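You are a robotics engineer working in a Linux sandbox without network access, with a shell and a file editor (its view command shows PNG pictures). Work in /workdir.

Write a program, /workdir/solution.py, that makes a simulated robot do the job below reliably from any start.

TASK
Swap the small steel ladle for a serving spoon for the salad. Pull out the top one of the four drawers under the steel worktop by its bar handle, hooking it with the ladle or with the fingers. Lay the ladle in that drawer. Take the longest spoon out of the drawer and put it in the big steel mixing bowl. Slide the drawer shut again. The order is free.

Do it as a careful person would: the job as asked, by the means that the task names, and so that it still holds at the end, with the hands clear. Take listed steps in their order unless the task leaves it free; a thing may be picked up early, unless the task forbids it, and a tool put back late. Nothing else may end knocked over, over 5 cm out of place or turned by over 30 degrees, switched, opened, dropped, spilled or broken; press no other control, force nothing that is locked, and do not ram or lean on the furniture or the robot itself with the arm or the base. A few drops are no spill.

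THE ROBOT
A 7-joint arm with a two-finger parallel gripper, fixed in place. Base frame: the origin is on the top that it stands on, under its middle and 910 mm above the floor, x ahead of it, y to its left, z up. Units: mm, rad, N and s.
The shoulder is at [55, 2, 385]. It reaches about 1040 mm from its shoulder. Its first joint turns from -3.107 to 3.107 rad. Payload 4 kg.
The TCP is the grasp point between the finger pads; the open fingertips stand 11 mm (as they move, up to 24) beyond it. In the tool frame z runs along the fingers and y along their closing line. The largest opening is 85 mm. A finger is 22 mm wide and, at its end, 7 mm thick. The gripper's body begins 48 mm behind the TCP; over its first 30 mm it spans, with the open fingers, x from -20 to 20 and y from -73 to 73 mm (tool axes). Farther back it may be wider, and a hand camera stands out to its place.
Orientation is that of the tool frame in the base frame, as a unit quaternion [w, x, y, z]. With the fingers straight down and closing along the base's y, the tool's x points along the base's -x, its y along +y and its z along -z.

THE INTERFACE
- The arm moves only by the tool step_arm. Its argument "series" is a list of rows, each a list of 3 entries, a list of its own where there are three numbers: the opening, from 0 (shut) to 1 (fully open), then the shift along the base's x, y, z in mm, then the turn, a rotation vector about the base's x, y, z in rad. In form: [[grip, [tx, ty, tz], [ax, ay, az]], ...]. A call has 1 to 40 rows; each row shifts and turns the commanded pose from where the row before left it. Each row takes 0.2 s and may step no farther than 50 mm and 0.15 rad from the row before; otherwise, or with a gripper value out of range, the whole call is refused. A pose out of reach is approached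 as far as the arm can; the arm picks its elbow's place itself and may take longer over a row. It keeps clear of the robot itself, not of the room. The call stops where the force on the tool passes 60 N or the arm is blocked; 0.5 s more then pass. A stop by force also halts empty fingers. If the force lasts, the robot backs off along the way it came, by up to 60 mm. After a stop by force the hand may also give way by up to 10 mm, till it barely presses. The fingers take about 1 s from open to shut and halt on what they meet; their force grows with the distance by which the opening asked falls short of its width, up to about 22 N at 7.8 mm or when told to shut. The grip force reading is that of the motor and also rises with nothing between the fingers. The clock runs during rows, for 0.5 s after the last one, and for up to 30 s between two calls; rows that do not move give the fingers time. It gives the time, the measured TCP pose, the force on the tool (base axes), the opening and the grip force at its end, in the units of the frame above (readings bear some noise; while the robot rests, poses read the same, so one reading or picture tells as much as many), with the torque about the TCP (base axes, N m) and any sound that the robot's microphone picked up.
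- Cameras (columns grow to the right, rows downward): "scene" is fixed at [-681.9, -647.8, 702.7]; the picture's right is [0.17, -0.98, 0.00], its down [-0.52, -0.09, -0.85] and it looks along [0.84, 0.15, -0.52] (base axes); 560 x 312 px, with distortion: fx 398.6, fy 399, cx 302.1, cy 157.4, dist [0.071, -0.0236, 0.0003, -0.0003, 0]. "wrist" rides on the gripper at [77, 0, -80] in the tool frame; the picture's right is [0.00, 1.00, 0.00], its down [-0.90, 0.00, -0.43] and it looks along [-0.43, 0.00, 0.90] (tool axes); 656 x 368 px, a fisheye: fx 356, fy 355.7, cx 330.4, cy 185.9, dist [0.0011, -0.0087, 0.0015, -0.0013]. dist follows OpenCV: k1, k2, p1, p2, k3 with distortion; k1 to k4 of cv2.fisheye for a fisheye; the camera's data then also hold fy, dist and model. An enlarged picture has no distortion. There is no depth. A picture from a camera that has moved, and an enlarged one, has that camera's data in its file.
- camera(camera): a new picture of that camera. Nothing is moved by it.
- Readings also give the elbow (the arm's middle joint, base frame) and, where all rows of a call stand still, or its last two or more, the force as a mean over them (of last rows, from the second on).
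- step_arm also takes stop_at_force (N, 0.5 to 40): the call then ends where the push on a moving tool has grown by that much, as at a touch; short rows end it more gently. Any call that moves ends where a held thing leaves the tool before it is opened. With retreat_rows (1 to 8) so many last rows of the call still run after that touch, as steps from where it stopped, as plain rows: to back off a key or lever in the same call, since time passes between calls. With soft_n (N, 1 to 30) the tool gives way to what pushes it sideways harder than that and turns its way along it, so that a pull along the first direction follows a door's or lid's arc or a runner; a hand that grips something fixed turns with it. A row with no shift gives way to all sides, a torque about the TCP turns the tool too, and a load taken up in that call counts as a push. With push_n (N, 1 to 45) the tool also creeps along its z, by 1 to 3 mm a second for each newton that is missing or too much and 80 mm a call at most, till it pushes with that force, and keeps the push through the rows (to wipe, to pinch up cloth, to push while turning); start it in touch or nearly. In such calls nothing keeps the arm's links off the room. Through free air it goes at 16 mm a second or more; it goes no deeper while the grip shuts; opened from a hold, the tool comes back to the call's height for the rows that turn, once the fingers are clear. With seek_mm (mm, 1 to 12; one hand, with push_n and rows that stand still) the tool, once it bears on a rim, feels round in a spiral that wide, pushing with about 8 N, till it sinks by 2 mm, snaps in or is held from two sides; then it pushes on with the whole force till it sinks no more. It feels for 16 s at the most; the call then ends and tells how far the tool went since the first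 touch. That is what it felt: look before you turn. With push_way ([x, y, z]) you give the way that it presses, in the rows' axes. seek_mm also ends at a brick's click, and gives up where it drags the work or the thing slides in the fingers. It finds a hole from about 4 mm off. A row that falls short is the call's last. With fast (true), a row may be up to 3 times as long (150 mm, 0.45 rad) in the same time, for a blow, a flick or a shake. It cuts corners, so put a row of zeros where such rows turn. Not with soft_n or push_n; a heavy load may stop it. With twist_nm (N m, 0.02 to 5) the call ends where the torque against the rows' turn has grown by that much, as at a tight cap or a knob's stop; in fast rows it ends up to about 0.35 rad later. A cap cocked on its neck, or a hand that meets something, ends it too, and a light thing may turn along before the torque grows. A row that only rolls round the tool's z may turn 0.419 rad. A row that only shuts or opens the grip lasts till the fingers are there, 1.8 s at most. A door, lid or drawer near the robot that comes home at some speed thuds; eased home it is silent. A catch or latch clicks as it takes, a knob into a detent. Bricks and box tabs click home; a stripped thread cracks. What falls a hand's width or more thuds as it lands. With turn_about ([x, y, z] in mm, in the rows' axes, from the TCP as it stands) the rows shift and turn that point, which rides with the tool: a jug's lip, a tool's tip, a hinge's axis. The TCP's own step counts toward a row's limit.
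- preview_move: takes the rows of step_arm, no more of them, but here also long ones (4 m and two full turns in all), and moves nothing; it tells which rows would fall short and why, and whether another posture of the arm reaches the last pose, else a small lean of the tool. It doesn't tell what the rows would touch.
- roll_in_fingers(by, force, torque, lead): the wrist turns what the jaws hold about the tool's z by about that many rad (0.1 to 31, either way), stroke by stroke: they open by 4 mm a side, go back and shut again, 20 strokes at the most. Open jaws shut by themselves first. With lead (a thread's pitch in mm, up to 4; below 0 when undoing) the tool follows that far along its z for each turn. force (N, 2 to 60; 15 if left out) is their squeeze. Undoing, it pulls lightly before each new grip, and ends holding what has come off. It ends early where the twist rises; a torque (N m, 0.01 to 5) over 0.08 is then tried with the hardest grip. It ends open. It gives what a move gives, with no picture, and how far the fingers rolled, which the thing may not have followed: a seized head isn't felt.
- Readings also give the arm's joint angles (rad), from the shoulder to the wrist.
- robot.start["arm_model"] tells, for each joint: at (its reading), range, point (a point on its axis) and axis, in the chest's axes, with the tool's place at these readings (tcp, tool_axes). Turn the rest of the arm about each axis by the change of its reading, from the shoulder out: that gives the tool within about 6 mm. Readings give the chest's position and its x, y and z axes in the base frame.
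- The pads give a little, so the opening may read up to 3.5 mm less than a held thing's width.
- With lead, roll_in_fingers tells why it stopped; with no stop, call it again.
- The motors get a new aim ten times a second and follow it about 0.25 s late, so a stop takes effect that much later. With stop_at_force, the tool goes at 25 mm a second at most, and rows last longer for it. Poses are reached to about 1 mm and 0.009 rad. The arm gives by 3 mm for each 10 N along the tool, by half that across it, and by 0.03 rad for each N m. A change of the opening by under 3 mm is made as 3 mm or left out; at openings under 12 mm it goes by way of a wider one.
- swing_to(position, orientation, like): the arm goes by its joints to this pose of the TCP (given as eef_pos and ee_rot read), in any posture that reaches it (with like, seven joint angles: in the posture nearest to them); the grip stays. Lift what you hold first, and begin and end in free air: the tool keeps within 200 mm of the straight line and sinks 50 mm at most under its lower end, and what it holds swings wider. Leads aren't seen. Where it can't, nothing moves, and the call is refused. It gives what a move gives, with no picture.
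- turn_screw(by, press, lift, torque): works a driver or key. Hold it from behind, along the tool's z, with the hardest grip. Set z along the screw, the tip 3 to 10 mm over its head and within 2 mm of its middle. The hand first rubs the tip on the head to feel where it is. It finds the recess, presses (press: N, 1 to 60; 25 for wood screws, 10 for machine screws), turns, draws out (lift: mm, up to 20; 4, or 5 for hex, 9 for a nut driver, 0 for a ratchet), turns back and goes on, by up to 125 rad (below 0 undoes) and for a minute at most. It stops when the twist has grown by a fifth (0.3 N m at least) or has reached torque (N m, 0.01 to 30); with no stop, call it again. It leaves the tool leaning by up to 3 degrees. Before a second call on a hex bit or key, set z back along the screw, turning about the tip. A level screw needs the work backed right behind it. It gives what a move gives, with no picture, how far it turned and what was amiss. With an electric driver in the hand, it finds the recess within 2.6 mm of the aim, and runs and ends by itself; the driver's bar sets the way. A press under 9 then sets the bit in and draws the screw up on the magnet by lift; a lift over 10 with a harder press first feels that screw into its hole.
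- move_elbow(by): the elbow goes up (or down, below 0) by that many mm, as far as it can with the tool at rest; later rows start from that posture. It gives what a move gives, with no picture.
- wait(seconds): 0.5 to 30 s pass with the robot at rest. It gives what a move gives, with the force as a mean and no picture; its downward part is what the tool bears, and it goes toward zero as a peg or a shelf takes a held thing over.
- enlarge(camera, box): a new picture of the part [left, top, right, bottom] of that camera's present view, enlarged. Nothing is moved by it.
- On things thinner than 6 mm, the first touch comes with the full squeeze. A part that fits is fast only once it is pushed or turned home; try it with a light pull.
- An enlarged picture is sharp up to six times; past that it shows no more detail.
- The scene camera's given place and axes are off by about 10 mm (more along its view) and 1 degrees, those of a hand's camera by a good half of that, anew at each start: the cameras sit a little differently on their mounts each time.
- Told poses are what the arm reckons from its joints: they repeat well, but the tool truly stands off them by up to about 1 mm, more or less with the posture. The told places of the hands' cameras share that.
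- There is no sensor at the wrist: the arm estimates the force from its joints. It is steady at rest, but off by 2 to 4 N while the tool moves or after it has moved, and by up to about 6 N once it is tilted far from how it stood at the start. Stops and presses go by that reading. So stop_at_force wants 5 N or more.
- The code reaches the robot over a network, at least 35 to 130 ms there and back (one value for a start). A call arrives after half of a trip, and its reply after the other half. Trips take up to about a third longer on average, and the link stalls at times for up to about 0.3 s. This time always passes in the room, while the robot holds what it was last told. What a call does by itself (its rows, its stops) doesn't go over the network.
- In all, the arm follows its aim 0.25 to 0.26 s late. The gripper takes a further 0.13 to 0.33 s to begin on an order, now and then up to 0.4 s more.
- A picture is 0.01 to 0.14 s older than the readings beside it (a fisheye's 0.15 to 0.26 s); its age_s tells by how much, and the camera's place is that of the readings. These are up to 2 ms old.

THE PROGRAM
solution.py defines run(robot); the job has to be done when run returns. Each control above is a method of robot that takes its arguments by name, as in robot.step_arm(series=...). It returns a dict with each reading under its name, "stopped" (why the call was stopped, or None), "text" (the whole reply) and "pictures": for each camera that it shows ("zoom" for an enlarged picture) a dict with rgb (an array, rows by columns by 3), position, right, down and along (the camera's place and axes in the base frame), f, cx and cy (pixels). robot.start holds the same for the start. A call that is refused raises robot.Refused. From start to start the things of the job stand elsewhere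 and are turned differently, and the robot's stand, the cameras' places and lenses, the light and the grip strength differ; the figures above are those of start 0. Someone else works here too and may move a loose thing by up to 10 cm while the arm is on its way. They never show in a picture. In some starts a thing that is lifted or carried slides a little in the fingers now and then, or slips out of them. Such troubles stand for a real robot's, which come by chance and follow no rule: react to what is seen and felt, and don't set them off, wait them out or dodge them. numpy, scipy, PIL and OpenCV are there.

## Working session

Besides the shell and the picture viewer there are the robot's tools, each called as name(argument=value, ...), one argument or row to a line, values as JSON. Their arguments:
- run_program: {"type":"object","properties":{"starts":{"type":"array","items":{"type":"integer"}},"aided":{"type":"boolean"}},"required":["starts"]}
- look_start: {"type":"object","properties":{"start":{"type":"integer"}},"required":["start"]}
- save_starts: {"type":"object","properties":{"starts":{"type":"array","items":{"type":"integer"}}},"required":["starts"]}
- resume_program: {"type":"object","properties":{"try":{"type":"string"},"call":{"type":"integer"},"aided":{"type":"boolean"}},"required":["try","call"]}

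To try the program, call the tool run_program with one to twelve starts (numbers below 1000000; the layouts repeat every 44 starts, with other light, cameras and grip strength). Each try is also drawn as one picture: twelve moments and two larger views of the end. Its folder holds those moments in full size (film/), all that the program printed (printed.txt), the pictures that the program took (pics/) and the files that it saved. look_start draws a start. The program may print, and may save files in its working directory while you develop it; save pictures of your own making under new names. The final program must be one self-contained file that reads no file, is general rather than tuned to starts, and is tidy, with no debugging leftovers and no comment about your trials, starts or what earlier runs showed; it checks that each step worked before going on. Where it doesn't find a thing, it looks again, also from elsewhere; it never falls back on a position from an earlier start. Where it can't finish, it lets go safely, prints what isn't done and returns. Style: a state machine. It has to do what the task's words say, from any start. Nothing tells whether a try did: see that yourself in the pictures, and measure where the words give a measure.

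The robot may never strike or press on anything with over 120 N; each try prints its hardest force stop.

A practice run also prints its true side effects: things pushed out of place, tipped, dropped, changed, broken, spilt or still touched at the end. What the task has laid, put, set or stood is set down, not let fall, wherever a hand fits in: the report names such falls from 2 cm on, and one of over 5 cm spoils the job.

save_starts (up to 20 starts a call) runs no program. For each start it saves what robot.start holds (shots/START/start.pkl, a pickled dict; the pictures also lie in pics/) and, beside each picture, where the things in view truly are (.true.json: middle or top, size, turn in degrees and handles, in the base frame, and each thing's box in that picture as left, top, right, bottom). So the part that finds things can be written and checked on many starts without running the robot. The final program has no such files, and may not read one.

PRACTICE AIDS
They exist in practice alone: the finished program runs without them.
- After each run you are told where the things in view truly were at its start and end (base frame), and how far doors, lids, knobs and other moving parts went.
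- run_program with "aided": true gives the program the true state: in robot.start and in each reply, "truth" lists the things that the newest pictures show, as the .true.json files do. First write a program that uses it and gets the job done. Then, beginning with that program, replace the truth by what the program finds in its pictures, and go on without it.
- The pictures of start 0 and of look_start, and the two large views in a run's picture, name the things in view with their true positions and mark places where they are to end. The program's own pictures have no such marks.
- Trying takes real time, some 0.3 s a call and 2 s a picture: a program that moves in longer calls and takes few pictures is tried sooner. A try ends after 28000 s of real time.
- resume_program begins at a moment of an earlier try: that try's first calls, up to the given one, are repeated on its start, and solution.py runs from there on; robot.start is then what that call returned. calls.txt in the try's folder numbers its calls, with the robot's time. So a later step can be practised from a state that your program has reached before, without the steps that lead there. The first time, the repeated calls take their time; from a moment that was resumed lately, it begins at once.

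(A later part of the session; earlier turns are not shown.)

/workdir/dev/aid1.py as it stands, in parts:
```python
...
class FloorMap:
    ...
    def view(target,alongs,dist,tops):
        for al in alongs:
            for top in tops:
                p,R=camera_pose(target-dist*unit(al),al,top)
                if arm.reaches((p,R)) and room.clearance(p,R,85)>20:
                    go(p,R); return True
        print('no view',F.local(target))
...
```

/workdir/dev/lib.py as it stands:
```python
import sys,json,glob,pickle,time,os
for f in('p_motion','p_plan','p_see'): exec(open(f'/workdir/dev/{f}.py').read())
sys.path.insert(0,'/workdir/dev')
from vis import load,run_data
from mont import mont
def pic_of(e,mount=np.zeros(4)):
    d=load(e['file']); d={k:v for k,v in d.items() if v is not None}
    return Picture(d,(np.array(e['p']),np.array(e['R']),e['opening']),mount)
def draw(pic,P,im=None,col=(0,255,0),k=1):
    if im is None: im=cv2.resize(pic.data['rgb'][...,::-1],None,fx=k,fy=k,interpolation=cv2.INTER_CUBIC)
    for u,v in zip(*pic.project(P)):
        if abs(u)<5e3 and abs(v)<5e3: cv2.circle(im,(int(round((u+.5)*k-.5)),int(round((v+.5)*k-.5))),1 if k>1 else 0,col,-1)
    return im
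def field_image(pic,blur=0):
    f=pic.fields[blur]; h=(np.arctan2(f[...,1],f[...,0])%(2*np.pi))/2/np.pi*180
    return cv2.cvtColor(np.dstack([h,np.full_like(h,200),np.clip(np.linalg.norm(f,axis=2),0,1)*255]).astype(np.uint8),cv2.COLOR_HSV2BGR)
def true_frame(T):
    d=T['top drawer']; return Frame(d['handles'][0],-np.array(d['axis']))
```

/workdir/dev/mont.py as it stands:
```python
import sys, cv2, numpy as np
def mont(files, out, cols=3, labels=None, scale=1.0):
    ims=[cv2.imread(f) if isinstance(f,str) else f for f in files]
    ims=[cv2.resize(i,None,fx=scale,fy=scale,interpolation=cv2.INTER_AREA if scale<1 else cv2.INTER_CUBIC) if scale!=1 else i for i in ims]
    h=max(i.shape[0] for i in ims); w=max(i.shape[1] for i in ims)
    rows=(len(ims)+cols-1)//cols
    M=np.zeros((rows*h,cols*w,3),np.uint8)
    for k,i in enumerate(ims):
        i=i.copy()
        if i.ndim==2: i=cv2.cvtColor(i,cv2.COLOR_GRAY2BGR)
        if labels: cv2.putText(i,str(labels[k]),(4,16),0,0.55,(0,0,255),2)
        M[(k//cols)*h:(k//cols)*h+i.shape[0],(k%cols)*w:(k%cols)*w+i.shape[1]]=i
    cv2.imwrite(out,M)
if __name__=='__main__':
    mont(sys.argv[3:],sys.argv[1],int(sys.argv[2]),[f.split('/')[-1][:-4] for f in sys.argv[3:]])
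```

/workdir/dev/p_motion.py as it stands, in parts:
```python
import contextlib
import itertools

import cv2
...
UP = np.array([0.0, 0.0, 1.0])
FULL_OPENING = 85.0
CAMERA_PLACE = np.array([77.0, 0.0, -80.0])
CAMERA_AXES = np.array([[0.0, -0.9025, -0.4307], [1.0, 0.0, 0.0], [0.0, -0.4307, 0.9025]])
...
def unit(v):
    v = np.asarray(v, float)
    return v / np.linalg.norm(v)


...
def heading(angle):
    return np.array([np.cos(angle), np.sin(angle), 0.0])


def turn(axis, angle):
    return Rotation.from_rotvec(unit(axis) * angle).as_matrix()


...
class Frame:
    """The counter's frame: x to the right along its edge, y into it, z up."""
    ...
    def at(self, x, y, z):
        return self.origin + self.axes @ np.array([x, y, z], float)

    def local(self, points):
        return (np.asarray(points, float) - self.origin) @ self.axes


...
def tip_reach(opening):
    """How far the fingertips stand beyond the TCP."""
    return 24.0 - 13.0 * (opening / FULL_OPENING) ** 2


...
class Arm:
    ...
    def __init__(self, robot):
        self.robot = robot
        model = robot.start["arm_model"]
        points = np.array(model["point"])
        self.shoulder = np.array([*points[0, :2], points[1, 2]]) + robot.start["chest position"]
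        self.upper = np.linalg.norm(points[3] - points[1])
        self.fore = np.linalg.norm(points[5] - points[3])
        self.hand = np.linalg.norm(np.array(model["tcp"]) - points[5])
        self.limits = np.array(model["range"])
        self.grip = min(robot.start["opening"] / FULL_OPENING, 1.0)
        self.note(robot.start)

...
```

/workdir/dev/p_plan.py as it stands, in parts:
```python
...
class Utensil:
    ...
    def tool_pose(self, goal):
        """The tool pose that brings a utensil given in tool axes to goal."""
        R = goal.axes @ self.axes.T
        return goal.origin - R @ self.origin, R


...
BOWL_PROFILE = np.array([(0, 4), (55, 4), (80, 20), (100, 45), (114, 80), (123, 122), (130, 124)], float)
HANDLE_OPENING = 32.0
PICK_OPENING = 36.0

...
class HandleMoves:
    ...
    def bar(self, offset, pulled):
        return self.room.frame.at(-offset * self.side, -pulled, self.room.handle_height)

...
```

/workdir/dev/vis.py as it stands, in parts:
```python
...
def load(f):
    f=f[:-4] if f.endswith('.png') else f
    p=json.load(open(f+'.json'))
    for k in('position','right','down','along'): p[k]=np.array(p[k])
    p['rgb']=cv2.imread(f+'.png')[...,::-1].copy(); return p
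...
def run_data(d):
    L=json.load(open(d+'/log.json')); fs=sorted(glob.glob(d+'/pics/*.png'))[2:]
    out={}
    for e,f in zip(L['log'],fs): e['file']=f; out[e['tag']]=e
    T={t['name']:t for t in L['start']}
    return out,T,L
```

View /workdir/dev/m.png

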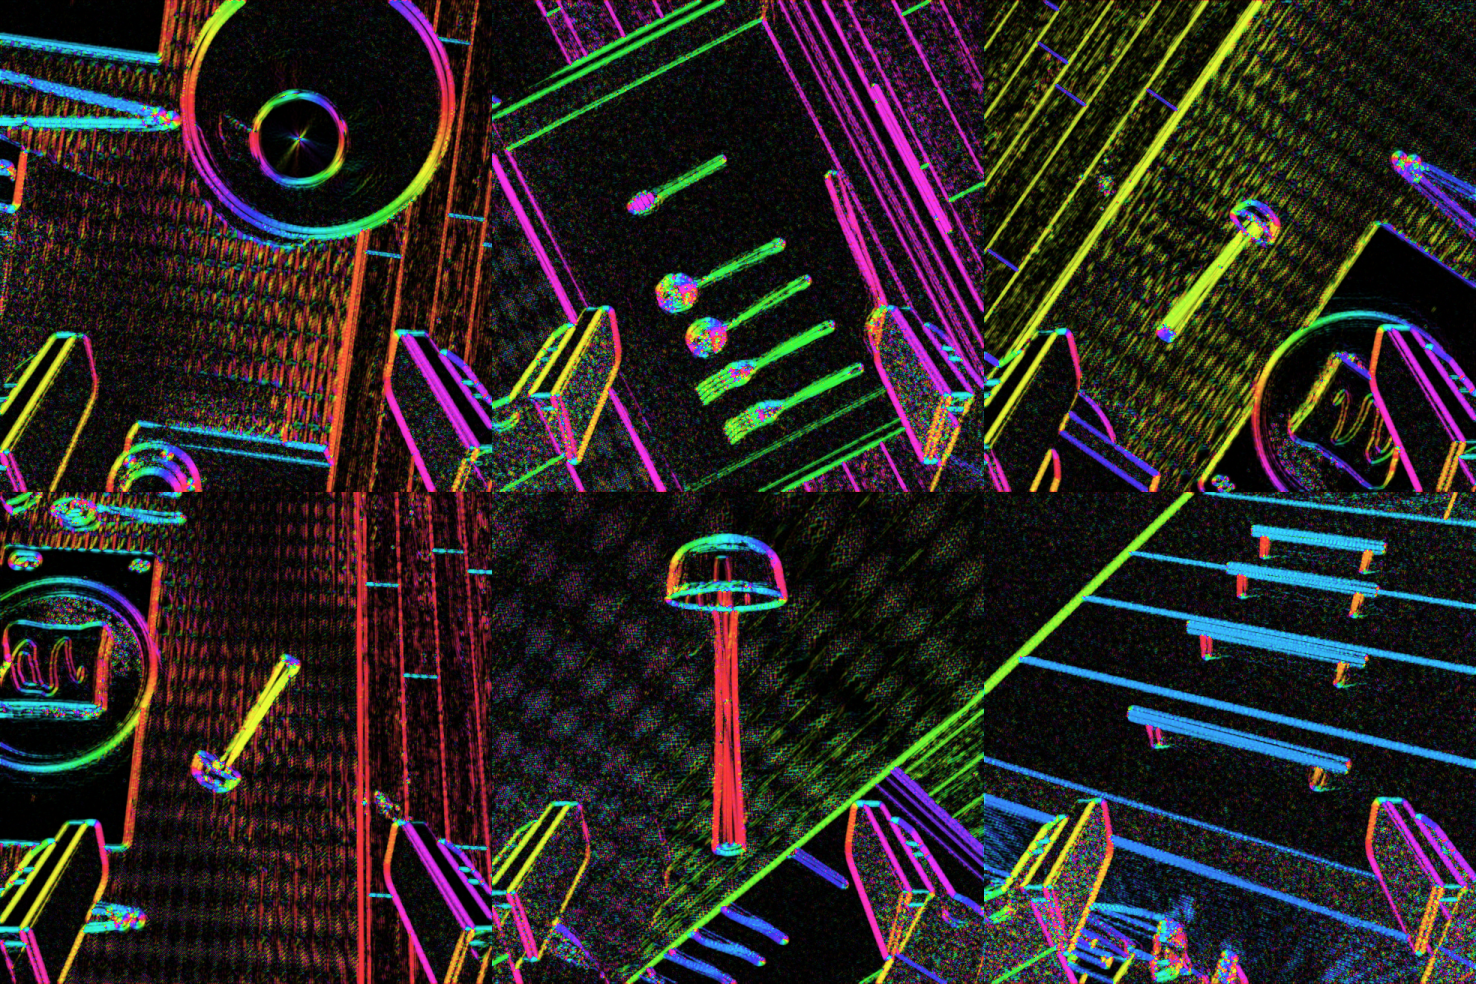

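```bash
cd /workdir; cat > dev/p_see.py <<'E'


# ---------------------------------------------------------------- pictures

class Outline:
    """Points along curves, each with the curve's direction there and the number of the part that it belongs to."""

    def __init__(self, *parts, spacing=4.0):
        rows = []
        for number, curves in enumerate(parts):
            for curve in map(np.array, curves):
                run = np.append(0, np.cumsum(np.linalg.norm(np.diff(curve, axis=0), axis=1)))
                marks = np.linspace(0, run[-1], int(run[-1] / spacing) + 2)
                knots = np.column_stack([np.interp(marks, run, column) for column in curve.T])
                rows += [(*(a + b) / 2, *unit(b - a), number) for a, b in zip(knots, knots[1:])]
        rows = np.array(rows, np.float32)
        self.points, self.tangents, self.parts = rows[:, :3], rows[:, 3:6], rows[:, 6].astype(int)


def circle(centre, a, b, radius):
    angles = np.linspace(0, 2 * np.pi, 49)[:, None]
    return np.asarray(centre) + radius * (np.cos(angles) * np.asarray(a) + np.sin(angles) * np.asarray(b))


def edge_tensor(image):
    """The gradient at twice its angle, so that both sides of a line add up; its length is the edge's energy."""
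    gx, gy = (cv2.Scharr(image, cv2.CV_32F, *order) / 32 for order in ((1, 0), (0, 1)))
    tensor = cv2.GaussianBlur(np.dstack([(gx * gx - gy * gy).mean(2), (2 * gx * gy).mean(2)]), (0, 0), 0.6)
    return tensor, np.linalg.norm(tensor, axis=2)


class Picture:
    """A picture of the hand camera, turned into a field that tells where sharp edges are and how they run."""

    def __init__(self, data, mount):
        self.data = data
        self.set_mount(mount)
        light = cv2.GaussianBlur(np.log(data["rgb"].astype(np.float32) + 12), (0, 0), 0.7)
        tensor, energy = edge_tensor(light)
        _, detail = edge_tensor(light - 0.85 * cv2.GaussianBlur(light, (0, 0), 1.9))
        self.sharpness = detail / (detail + max(6 * np.median(detail), 1e-4))
        field = tensor * (self.sharpness / (cv2.dilate(energy, np.ones((3, 3))) + 1e-9))[..., None]
        self.fields = {0: np.dstack([field, np.ones_like(energy)])}

    def set_mount(self, mount):
        """Corrects the told place of the camera by a shift along its own axes and a roll about its view."""
        axes = np.column_stack([self.data[name] for name in ("right", "down", "along")])
        self.eye = (self.data["position"] + axes @ mount[:3]).astype(np.float32)
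        self.axes = (axes @ turn(UP, mount[3])).astype(np.float32)

    def project(self, points):
        data = self.data
        x, y, z = np.moveaxis((np.asarray(points, np.float32) - self.eye) @ self.axes, -1, 0)
        if data.get("model") == "fisheye":
            off_axis = np.hypot(x, y) + 1e-6
            angle = np.arctan2(off_axis, z)
            scale = angle * np.polyval(np.float32([*data["dist"][::-1], 1]), angle * angle) / off_axis
        else:
            scale = 1 / np.maximum(z, 1e-3)
        return data["cx"] + data["f"] * x * scale, data["cy"] + data.get("fy", data["f"]) * y * scale

    def hide(self, points, outside=False):
        """Blanks the part of the picture that a convex body covers, or all the rest."""
        corners = np.clip(np.column_stack(self.project(points)), -1e4, 1e4)
        covered = np.zeros(self.sharpness.shape, np.uint8)
        cv2.fillConvexPoly(covered, cv2.convexHull(np.int32(corners.round())), 1)
        self.fields = {0: self.fields[0] * (covered == outside)[..., None]}

    def sample(self, image, u, v):
        u, v, shape = np.float32(u).reshape(-1, u.shape[-1]), np.float32(v).reshape(-1, u.shape[-1]), u.shape
        chunks = [cv2.remap(image, u[i:i + 30000], v[i:i + 30000], cv2.INTER_LINEAR) for i in range(0, len(u), 30000)]
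        return np.concatenate(chunks).reshape(shape + image.shape[2:])

    def agreement(self, points, tangents, blur=0):
        """How well, from -1 to 1, an edge runs along each point's tangent, and whether the point is in view."""
        if blur not in self.fields:
            gain = np.float32([1 + blur / 2, 1 + blur / 2, 1])
            self.fields[blur] = np.clip(cv2.GaussianBlur(self.fields[0], (0, 0), blur) * gain, -1, 1)
        u, v = self.project(points)
        du, dv = np.subtract(self.project(points + tangents), (u, v))
        a, b, seen = np.moveaxis(self.sample(self.fields[blur], u, v), -1, 0)
        return (a * (dv * dv - du * du) - b * 2 * du * dv) / (du * du + dv * dv + 1e-9), seen


def climb(score, start, steps):
    """The nearest peak of score, and its height."""
    start, steps = np.array(start, float), np.array(steps, float)
    simplex = np.vstack([np.zeros(len(start)), np.eye(len(start))])
    best = optimize.minimize(lambda x: -score(start + x * steps), simplex[0], method="Nelder-Mead",
                             options=dict(initial_simplex=simplex, xatol=0.05, fatol=1e-3, maxfev=300))
    return start + best.x * steps, -best.fun


def grid(*ranges):
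    """All combinations of values from these ranges, as rows."""
    return np.stack(np.meshgrid(*(np.arange(*r) for r in ranges), indexing="ij"), axis=-1).reshape(-1, len(ranges))
E
sed -i 's/return Picture(d,(np.array(e\[.p.\]),np.array(e\[.R.\]),e\[.opening.\]),mount)/P=Picture(d,mount); P.tool=(np.array(e["p"]),np.array(e["R"]),e["opening"]); return P/' dev/lib.py
sed -i 's/np.linalg.norm(f,axis=2),0,1/np.linalg.norm(f[...,:2],axis=2),0,1/' dev/lib.py
cat > /tmp/g.py <<'E'
exec(open('/workdir/dev/lib.py').read())
def finger(m):
    yo,yi,zr,xt,zt=m
    return Outline([c*np.array([1,s,1]) for s in(1,-1) for c in map(np.array,([(11,yo,zr+1),(11,yo,6)],[(11,yi,zr+1),(11,yi,6)],[(-11,42.5,zr+4),(-11,42.5,6)],
        [(xt,43.5,zt),(xt,49,zt)],[(7,42.5,11),(-7,42.5,11)],[(11,44,zr),(11,49.5,zr)]))],spacing=2)
def calib(pics,O):
    def score(mount,blur=0):
        t=0
        for P in pics:
            P.set_mount(mount); p,R,_=P.tool; t+=P.agreement(p+O.points@R.T,O.tangents@R.T,blur)[0].mean()
        return t/len(pics)
    G=grid((-13,14,1.),(-13,14,1.),(-14,15,2.)); S=0
    for P in pics:
        P.set_mount(np.zeros(4)); p,R,_=P.tool
        S=S+P.agreement(np.float32(p+O.points@R.T-(G@P.axes.T)[:,None]),np.float32(O.tangents@R.T),1.5)[0].mean(1)
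    return max((climb(score,[*G[i],0],[.5,.5,1,.005]) for i in np.argsort(-S)[:4]),key=lambda r:r[1])
m0=[50,43.7,-26.5,9.5,10.3]; O=finger(m0); sets=[]; ims=[]
for r in('018_start28','018_start0','018_start7','018_start37','018_start30','015_start4','015_start24'):
    D,T,L=run_data('runs/'+r); pics=[pic_of(D[t]) for t in('survey0','survey1','survey2')]
    t0=time.time(); m,s=calib(pics,O); z=[pic_of(D[t]) for t in('drawerz','nearAz','nearBz') if t in D]; m2,s2=calib(z,O)
    print(r,m.round(2),round(m[3],4),round(s,2),'| zoom',m2.round(2),round(m2[3],4),round(s2,2),round(time.time()-t0,1))
    P=z[0]; P.set_mount(m); p,R,_=P.tool; im=draw(P,p+O.points@R.T,k=2); im=(255*(im/255.)**.6).astype(np.uint8); ims.append(np.hstack([im[840:,:330],im[840:,-330:]]))
mont(ims[:4],'dev/m.png',2)
E
python3 /tmp/g.py
```

```text
018_start28 [ 2.1  -1.12  6.38  0.01] 0.013 0.46 | zoom [ 0.71 -1.77  6.45 -0.  ] -0.001 0.33 2.5
018_start0 [-2.66  3.82 -7.78 -0.  ] -0.0011 0.49 | zoom [-2.88  3.01 -9.16 -0.  ] -0.001 0.34 2.2
018_start7 [2.18 1.   6.11 0.01] 0.0105 0.43 | zoom [0.66 0.52 7.04 0.  ] 0.002 0.33 1.7
018_start37 [0.78 0.47 1.77 0.01] 0.0067 0.44 | zoom [ 0.69 -0.16  2.25  0.  ] 0.0003 0.35 1.7
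018_start30 [ 7.55  4.09 -6.75  0.  ] 0.0041 0.48 | zoom [ 7.11  3.09 -7.57  0.  ] 0.0024 0.4 1.7
015_start4 [-2.02  2.54 -6.66  0.02] 0.0154 0.54 | zoom [-2.96  2.22 -8.1   0.01] 0.0096 0.3 2.0
015_start24 [ 2.18 -1.18  1.75 -0.01] -0.011 0.43 | zoom [ 2.06 -3.28 -1.55 -0.  ] -0.0017 0.19 1.8
```

View /workdir/dev/m.png

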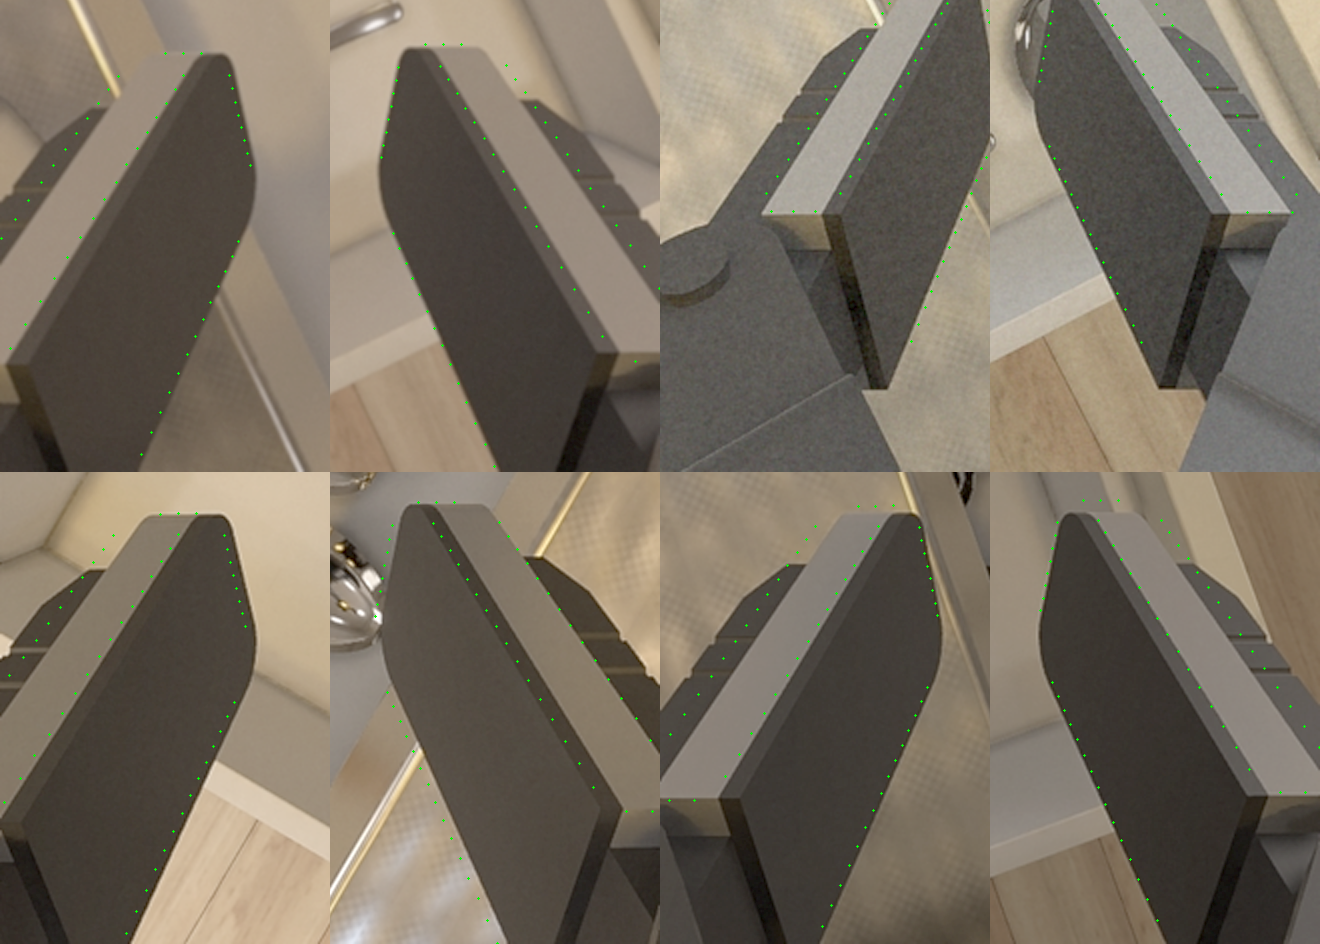

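```bash
cd /workdir; cat > /tmp/g.py <<'E'
exec(open('/workdir/dev/lib.py').read())
A=[]
for d in sorted(glob.glob('shots/*/start.pkl')):
    s=pickle.load(open(d,'rb')); w,x,y,z=s['ee_rot']; R=Rotation.from_quat([x,y,z,w]).as_matrix(); c=s['pictures']['wrist']
    A.append([*(R.T@(c['position']-s['eef_pos'])),*(R.T@c['along']),*(R.T@c['right']),c['f'],s['opening'],c['rgb'].shape[0],c['rgb'].shape[1]])
A=np.array(A); print(A.mean(0).round(4)); print(A.std(0).round(4))
PLACE=A.mean(0)[:3]
def finger(m):
    yo,yi,zr,xt,zt,xs,xf,ze=m
    return Outline([c*np.array([1,s,1]) for s in(1,-1) for c in map(np.array,([(xs,yo,-25),(xs,yo,5)],[(xs,yi,-25),(xs,yi,5)],[(-xf,42.5,-22),(-xf,42.5,5)],
        [(xt,43.5,zt),(xt,47.9,zt)],[(6,42.5,ze),(-6,42.5,ze)],[(xs,44,zr),(xs,47.9,zr)]))],spacing=2)
def place(P,O):
    ax=np.column_stack([P.data[n] for n in('right','down','along')])@CAMERA_AXES.T
    return P.data['position']+(O.points-PLACE)@ax.T,O.tangents@ax.T
def score(pics,O,mount,blur=0):
    t=0
    for P in pics:
        P.set_mount(mount); t+=P.agreement(*place(P,O),blur)[0].mean()
    return t/len(pics)
def calib(pics,O):
    G=grid((-13,14,1.),(-13,14,1.),(-14,15,2.)); S=0
    for P in pics:
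        P.set_mount(np.zeros(4)); X,Tn=place(P,O)
        S=S+P.agreement(np.float32(X-(G@P.axes.T)[:,None]),np.float32(Tn),1.5)[0].mean(1)
    return max((climb(lambda m:score(pics,O,m),[*G[i],0],[.5,.5,1,.005]) for i in np.argsort(-S)[:4]),key=lambda r:r[1])
m0=np.array([48.6,43.8,-26.5,9.5,10.3,11,11,11]); sets=[]
for r in('018_start28','018_start0','018_start7','018_start37','018_start30','015_start4','015_start24'):
    D,T,L=run_data('runs/'+r); sets.append(([pic_of(D[t]) for t in('survey0','survey1','survey2')],[pic_of(D[t]) for t in('drawerz','nearAz','nearBz') if t in D]))
for it in range(3):
    O=finger(m0); M=[calib(z,O)[0] for f,z in sets]
    def sc(x):
        m=m0.copy(); m[[0,1,2,3,6,7]]=x; O=finger(m); return np.mean([score(z,O,mm) for (f,z),mm in zip(sets,M)])
    x,s=climb(sc,m0[[0,1,2,3,6,7]],[.4]*6); m0[[0,1,2,3,6,7]]=x; print(m0.round(2),round(s,3))
O=finger(m0)
for f,z in sets:
    a,s=calib(f,O); b,s2=calib(z,O); print(a[:3].round(2),round(a[3],4),round(s,2),'|',b[:3].round(2),round(b[3],4),round(s2,2))
B=[]
for d in sorted(glob.glob('shots/*/start.pkl'))[:40]:
    s=pickle.load(open(d,'rb')); m,sc=calib([Picture(s['pictures']['wrist'],np.zeros(4))],O); B.append([*m,sc])
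B=np.array(B); print(B.mean(0).round(3),B.std(0).round(3),B.min(0).round(3),B.max(0).round(3))
E
python3 /tmp/g.py
```

```text
[ 7.69734e+01 -8.18000e-02 -8.02280e+01 -4.30400e-01  1.00000e-04
  9.02600e-01 -1.00000e-04  1.00000e+00 -1.00000e-04  3.56000e+02
  8.51929e+01  3.68000e+02  6.56000e+02]
[4.875e-01 4.672e-01 5.767e-01 1.000e-03 1.000e-03 5.000e-04 1.300e-03
 0.000e+00 9.000e-04 0.000e+00 8.630e-02 0.000e+00 0.000e+00]
[ 48.78  43.75 -26.48   8.75  10.3   11.    11.25  11.06] 0.685
[ 48.78  43.76 -26.48   8.78  10.3   11.    11.27  11.1 ] 0.725
[ 48.79  43.76 -26.47   8.78  10.3   11.    11.27  11.18] 0.722
[ 2.06 -0.33  6.44] 0.009 0.73 | [ 1.99 -0.49  6.15] 0.0098 0.71
[-2.62  4.4  -7.94] -0.0002 0.73 | [-2.71  4.25 -7.97] 0.0006 0.81
[2.2  1.08 6.98] 0.0128 0.78 | [1.25 1.38 5.7 ] -0.0005 0.61
[ 0.36 -0.01  2.26] 0.0023 0.77 | [ 0.18 -0.15  1.97] 0.0011 0.74
[ 7.05  3.59 -7.12] 0.0044 0.77 | [ 6.91  3.47 -7.34] 0.004 0.75
[-1.75  3.11 -6.7 ] 0.0164 0.75 | [-1.89  3.   -7.02] 0.0156 0.72
[ 2.36 -1.77  1.78] -0.011 0.76 | [ 2.2  -1.88  1.72] -0.012 0.72
[ 0.216  0.013 -1.613  0.     0.758] [3.495e+00 2.795e+00 6.860e+00 5.000e-03 3.800e-02] [-7.1650e+00 -7.0750e+00 -1.2808e+01 -1.2000e-02  6.6600e-01] [ 8.824  5.042 12.363  0.016  0.827]
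```

```bash
cd /workdir; cat >> dev/p_see.py <<'E'


def peaks(scores, places, apart, count):
    """The indices of the best scores whose places lie apart from each other."""
    found, left = [], np.array(scores, float)
    while len(found) < count and np.isfinite(left.max()):
        found.append(int(np.argmax(left)))
        left[np.linalg.norm(places - places[found[-1]], axis=1) < apart] = -np.inf
    return found


def match(pictures, outline, origins, axes, blur=0):
    """For each origin, how well each part of an outline placed there shows; a part out of view counts as poor."""
    members = np.float32(outline.parts[:, None] == np.arange(outline.parts.max() + 1))
    points = np.float32(np.reshape(origins, (-1, 1, 3)) + outline.points @ axes.T)
    found = [picture.agreement(points, np.float32(outline.tangents @ axes.T), blur) for picture in pictures]
    total, seen = np.sum(found, axis=0)
    return total @ members / (np.maximum(seen, 0.5) @ members)


# ---------------------------------------------------------------- finding things

FINGER_EDGES = Outline([np.array(edge) * [1, side, 1] for side in (1, -1) for edge in (
    [(11, 48.8, -25), (11, 48.8, 5)], [(11, 43.75, -25), (11, 43.75, 5)], [(-11.2, 42.5, -22), (-11.2, 42.5, 5)],
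    [(8.8, 43.5, 10.3), (8.8, 48, 10.3)], [(6, 42.5, 11.1), (-6, 42.5, 11.1)], [(11, 44, -26.5), (11, 48, -26.5)])],
    spacing=2)


def find_mount(pictures):
    """How the hand camera sits off its told place, from where the open fingers show in its pictures."""
    def score(shifts, roll, blur=0):
        total = 0
        for picture in pictures:
            picture.set_mount([0, 0, 0, roll])
            p, R = picture.tool_pose()
            total = total + match([picture], FINGER_EDGES, p - shifts @ picture.axes.T, R, blur)[:, 0]
        return total / len(pictures)

    shifts = grid((-14, 15), (-14, 15), (-20, 21, 2))
    scores = score(shifts, 0.0, blur=1.5)
    return max((climb(lambda mount: score(mount[:3], mount[3])[0], [*shifts[i], roll], [0.5, 0.5, 1, 0.005])
                for i in peaks(scores, shifts, 3, 2) for roll in (-0.01, 0, 0.01)), key=lambda peak: peak[1])


def find_edge(pictures):
    """The longest straight edge at the height of the top near the robot: the way into the counter, and its distance."""
    line = Outline([[(-800, 0, 0), (800, 0, 0)]], spacing=12)

    def score(angle, distances, blur=0):
        frame = Frame([0, 0], heading(angle))
        points = np.float32(line.points @ frame.axes.T - np.reshape(distances, (-1, 1, 1)) * frame.y)
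        total, seen = np.sum([picture.agreement(points, np.float32(frame.x), blur) for picture in pictures], axis=(0, 3))
        return total / (seen + 12 * len(pictures))

    lines = grid((0, 2 * np.pi, 0.015), (40, 330, 4))
    scores = np.concatenate([score(angle, np.arange(40, 330, 4), blur=2) for angle in np.unique(lines[:, 0])])
    return max((climb(lambda x: score(*x)[0], lines[i], [0.005, 2]) for i in peaks(scores, lines * [500, 1], 8, 5)),
               key=lambda peak: peak[1])


def bar_score(pictures, frame, places, blur=0):
    """How well a bar handle with its two posts shows at each of these places of the frame."""
    total, places = 0, np.reshape(places, (-1, 3))
    for picture in pictures:
        side = 6 * unit(np.cross([1, 0, 0], places.mean(axis=0) - frame.local(picture.eye)))
        total = total + match([picture], bar_outline(*side.round(1)), frame.origin + places @ frame.axes.T,
                              frame.axes, blur)
    sides, ends, posts, beyond = total.T / len(pictures)
    return 0.45 * sides + 0.25 * ends + 0.3 * posts - 0.3 * np.maximum(beyond, 0)


@functools.lru_cache(maxsize=None)
def bar_outline(*side):
    side, x = np.array(side), np.array([1, 0, 0])
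    return Outline([[s * side - 94 * x, s * side + 94 * x] for s in (1, -1)],
                   [[s * 98 * x - 0.7 * side, s * 98 * x + 0.7 * side] for s in (1, -1)],
                   [[(post, 12, 0), (post, 32, 0)] for post in (-85, -75, 75, 85)],
                   [[s * side + t * 110 * x, s * side + t * 150 * x] for s in (1, -1) for t in (1, -1)], spacing=7)


def find_top_bar(picture, frame, middle):
    """The place of the top one in a stack of bar handles under the worktop, whose edge lies at the frame's y = 0."""
    places = grid((middle - 500, middle + 500, 4), (-BAR_AHEAD, 0, 99), (-620, -50, 3))
    scores = np.concatenate([bar_score([picture], frame, part, blur=1.2) for part in np.array_split(places, 8)])
    bars = places[[i for i in peaks(scores, places * [0.3, 1, 1], 60, 12) if scores[i] > 0.4]]
    stacks = [bar for bar in bars if np.sum((np.abs(bars[:, 0] - bar[0]) < 40) & (bars[:, 2] < bar[2])) >= 2]
    top = max(stacks, key=lambda bar: bar[2], default=None)
    return top if top is not None and top[2] > -200 else None


def fit_bar(pictures, frame, place, span):
    """The place of a bar handle within span of place, and how well it shows."""
    places = place + grid(*((-s, s + 1, 2.5) for s in span))
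    scores = bar_score(pictures, frame, places, blur=1.5)
    return max((climb(lambda x: bar_score(pictures, frame, x)[0], places[i], [1.5] * 3)
                for i in peaks(scores, places, 5, 6)), key=lambda peak: peak[1])


BOWL_EDGES = Outline([circle(UP * 123.5, *np.eye(3)[:2], 129.5)], [circle(UP * 124, *np.eye(3)[:2], 122)],
                     [circle(UP * 4, *np.eye(3)[:2], 57)], spacing=10)


def find_bowl(pictures, places):
    """The middle of the mixing bowl, sought near these points of the worktop, and how well it shows."""
    def score(origins, blur=0):
        return match(pictures, BOWL_EDGES, origins, np.eye(3), blur) @ [0.5, 0.25, 0.25]

    scores = score(places, blur=2.5)
    centre, quality = max((climb(lambda x: score([*x, 0])[0], places[i, :2], [2, 2])
                           for i in peaks(scores, places, 6, 5)), key=lambda peak: peak[1])
    return np.array([*centre, 0.0]), quality
E
python3 - <<'E'
s=open('/workdir/dev/p_see.py').read()
s=s.replace('''    def project(self, points):''','''    def tool_pose(self):
        R = np.column_stack([self.data[name] for name in ("right", "down", "along")]) @ CAMERA_AXES.T
        return self.data["position"] - R @ CAMERA_PLACE, R

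    def hide_hand(self, opening):
        p, R = self.tool_pose()
        half, tip = opening / 2, tip_reach(opening)
        for side in (1, -1):
            for xs, ys, zs in (((-13, 13), (half - 1.5, half + 13), (tip - 40, tip + 1)),
                               ((-20, 20), (half - 8, half + 32), (tip - 64, tip - 34))):
                self.hide(p + np.array(list(itertools.product(xs, ys, zs))) * [1, side, 1] @ R.T)

    def project(self, points):''')
s=s.replace("BOWL_EDGES =","BOWL_EDGES =")
open('/workdir/dev/p_see.py','w').write(s)
s=open('/workdir/dev/p_motion.py').read()
s=s.replace("import contextlib\n","import contextlib\nimport functools\n").replace("CAMERA_PLACE = np.array([77.0, 0.0, -80.0])","CAMERA_PLACE = np.array([77.0, 0.0, -80.2])")
open('/workdir/dev/p_motion.py','w').write(s)
s=open('/workdir/dev/p_plan.py').read()
s=s.replace("HANDLE_OPENING = 32.0\n","BAR_AHEAD = 18.0            # how far the shut drawer's bar stands before the worktop's edge\nHANDLE_OPENING = 32.0\n")
open('/workdir/dev/p_plan.py','w').write(s)
E
cat >> dev/lib.py <<'E'
class Run:
    def __init__(s,r):
        s.name=r; s.D,s.T,s.L=run_data('runs/'+r); s.F=true_frame(s.T)
        f='runs/%s/mount.npy'%r
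        if not os.path.exists(f):
            d=load('runs/%s/pics/000_wrist.png'%r)
            np.save(f,find_mount([Picture(d,np.zeros(4))]+[pic_of(s.D[t]) for t in('survey0','survey1','survey2') if t in s.D])[0])
        s.mount=np.load(f)
    def pic(s,tag):
        P=pic_of(s.D[tag],s.mount); P.hide_hand(P.tool[2]); return P
    def truth(s,tag):
        T=dict(s.T)
        for e in s.L['log']:
            T.update({t['name']:t for t in e['truth']})
            if e['tag']==tag: break
        return T
RUNS=['018_start28','018_start0','018_start7','018_start37','018_start30','015_start4','015_start24']
E
cat > /tmp/h.py <<'E'
exec(open('/workdir/dev/lib.py').read())
for r in RUNS:
    t0=time.time(); X=Run(r); F=X.F; t1=time.time()
    (ang,dist),s=find_edge([X.pic('survey%d'%k) for k in range(3)]); t2=time.time()
    E=Frame(-dist*heading(ang),heading(ang))
    print(r,X.mount.round(2),'edge',round(np.degrees(np.arcsin(E.y@F.x)),2),F.local(E.origin+E.x*(E.local(F.origin)[0]))[1].round(1),round(s,2),end=' ')
    side=np.sign(F.origin@F.x); top=find_top_bar(X.pic('frontA'),E,side*520); t3=time.time()
    if top is None: print('no bar'); continue
    print('top',F.local(E.at(*top)).round(),end=' ')
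    for tags in(('nearAz','nearBz'),('frontA','frontB')):
        b,s=fit_bar([X.pic(t) for t in tags],E,top,(15,20,20)); print(F.local(E.at(*b)).round(1),round(s,2),end=' ')
    print(np.diff([t0,t1,t2,t3,time.time()]).round(1))
E
python3 /tmp/h.py
```

```text
018_start28 [ 1.99 -0.33  6.4   0.01] edge 1.02 20.5 0.29 no bar
018_start0 [-2.67  4.41 -7.94  0.  ] edge 0.46 20.4 0.31 no bar
018_start7 [2.11 1.07 7.   0.01] edge 0.48 21.0 0.36 no bar
018_start37 [0.3  0.02 2.2  0.  ] edge 0.43 22.2 0.33 top [   1.    4. -113.] [  -0.4    4.2 -110.8] 0.42 [   0.2    0.  -109.1] 0.43 [2.8 2.1 0.7 1. ]
018_start30 [ 6.94  3.59 -7.23  0.  ] edge -0.2 311.0 0.35 no bar
015_start4 [-1.81  3.18 -6.78  0.02] edge 0.9 18.5 0.25 no bar
015_start24 [ 2.26 -1.72  1.76 -0.01] edge 0.02 18.5 0.29 no bar
```

```bash
cd /workdir; cat > /tmp/h.py <<'E'
exec(open('/workdir/dev/lib.py').read())
ims=[]
for r in('018_start30','018_start28'):
    X=Run(r); F=X.F
    for t in('survey0','survey2'):
        P=X.pic(t); L=np.array([F.at(x,18,0) for x in np.arange(-900,900,40)]); ims.append(draw(P,L,im=field_image(P),col=(255,255,255)))
        print([round(float(P.agreement(np.float32([[F.at(x,y,0) for x in np.arange(-900,900,10)]]),np.float32(F.x))[0].sum()),1) for y in range(10,30,2)],P.agreement(np.float32([[F.at(x,18,0) for x in np.arange(-900,900,10)]]),np.float32(F.x))[1].sum())
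    for t in('frontA','nearAz'):
        if t not in X.D: t='nearBz'
        P=X.pic(t); pl=np.array([0,0,-113.]); side=6*unit(np.cross([1,0,0],pl-F.local(P.eye))); O=bar_outline(*side.round(1))
        im=draw(P,F.at(*pl)+O.points@F.axes.T,k=3); u,v=P.project(F.at(*pl)); u=int(np.clip(u*3,328,im.shape[1]-328)); v=int(np.clip(v*3,184,im.shape[0]-184)); ims.append(im[v-184:v+184,u-328:u+328])
        print(t,match([P],O,F.at(*pl),F.axes).round(2),match([P],O,F.at(*pl),F.axes,1.2).round(2))
mont(ims,'dev/m.png',2)
E
python3 /tmp/h.py
```

```text
[40.5, 55.6, 21.9, 11.6, 30.6, 34.9, 23.6, 19.0, 15.5, 8.9] 76.0
[1.7, 2.7, 4.1, 9.7, 8.3, 13.6, 17.0, 13.3, 13.6, 4.1] 62.0
frontA [[0.38 0.14 0.2  0.01]] [[ 0.64 -0.09  0.31  0.  ]]
nearAz [[ 0.6  -0.47  0.25 -0.02]] [[ 0.77 -0.72  0.51 -0.01]]
[8.6, 25.3, 38.2, 40.5, 33.9, 25.1, 31.1, 35.4, 25.1, 26.3] 74.6875
[1.5, 3.5, 2.4, 1.2, 1.6, 1.8, 4.0, 9.7, 12.0, 20.9] 60.78125
frontA [[ 0.47 -0.4   0.42 -0.  ]] [[ 0.72 -0.55  0.61 -0.  ]]
nearAz [[ 0.6  -0.06  0.32 -0.01]] [[ 0.76 -0.25  0.55 -0.  ]]
```

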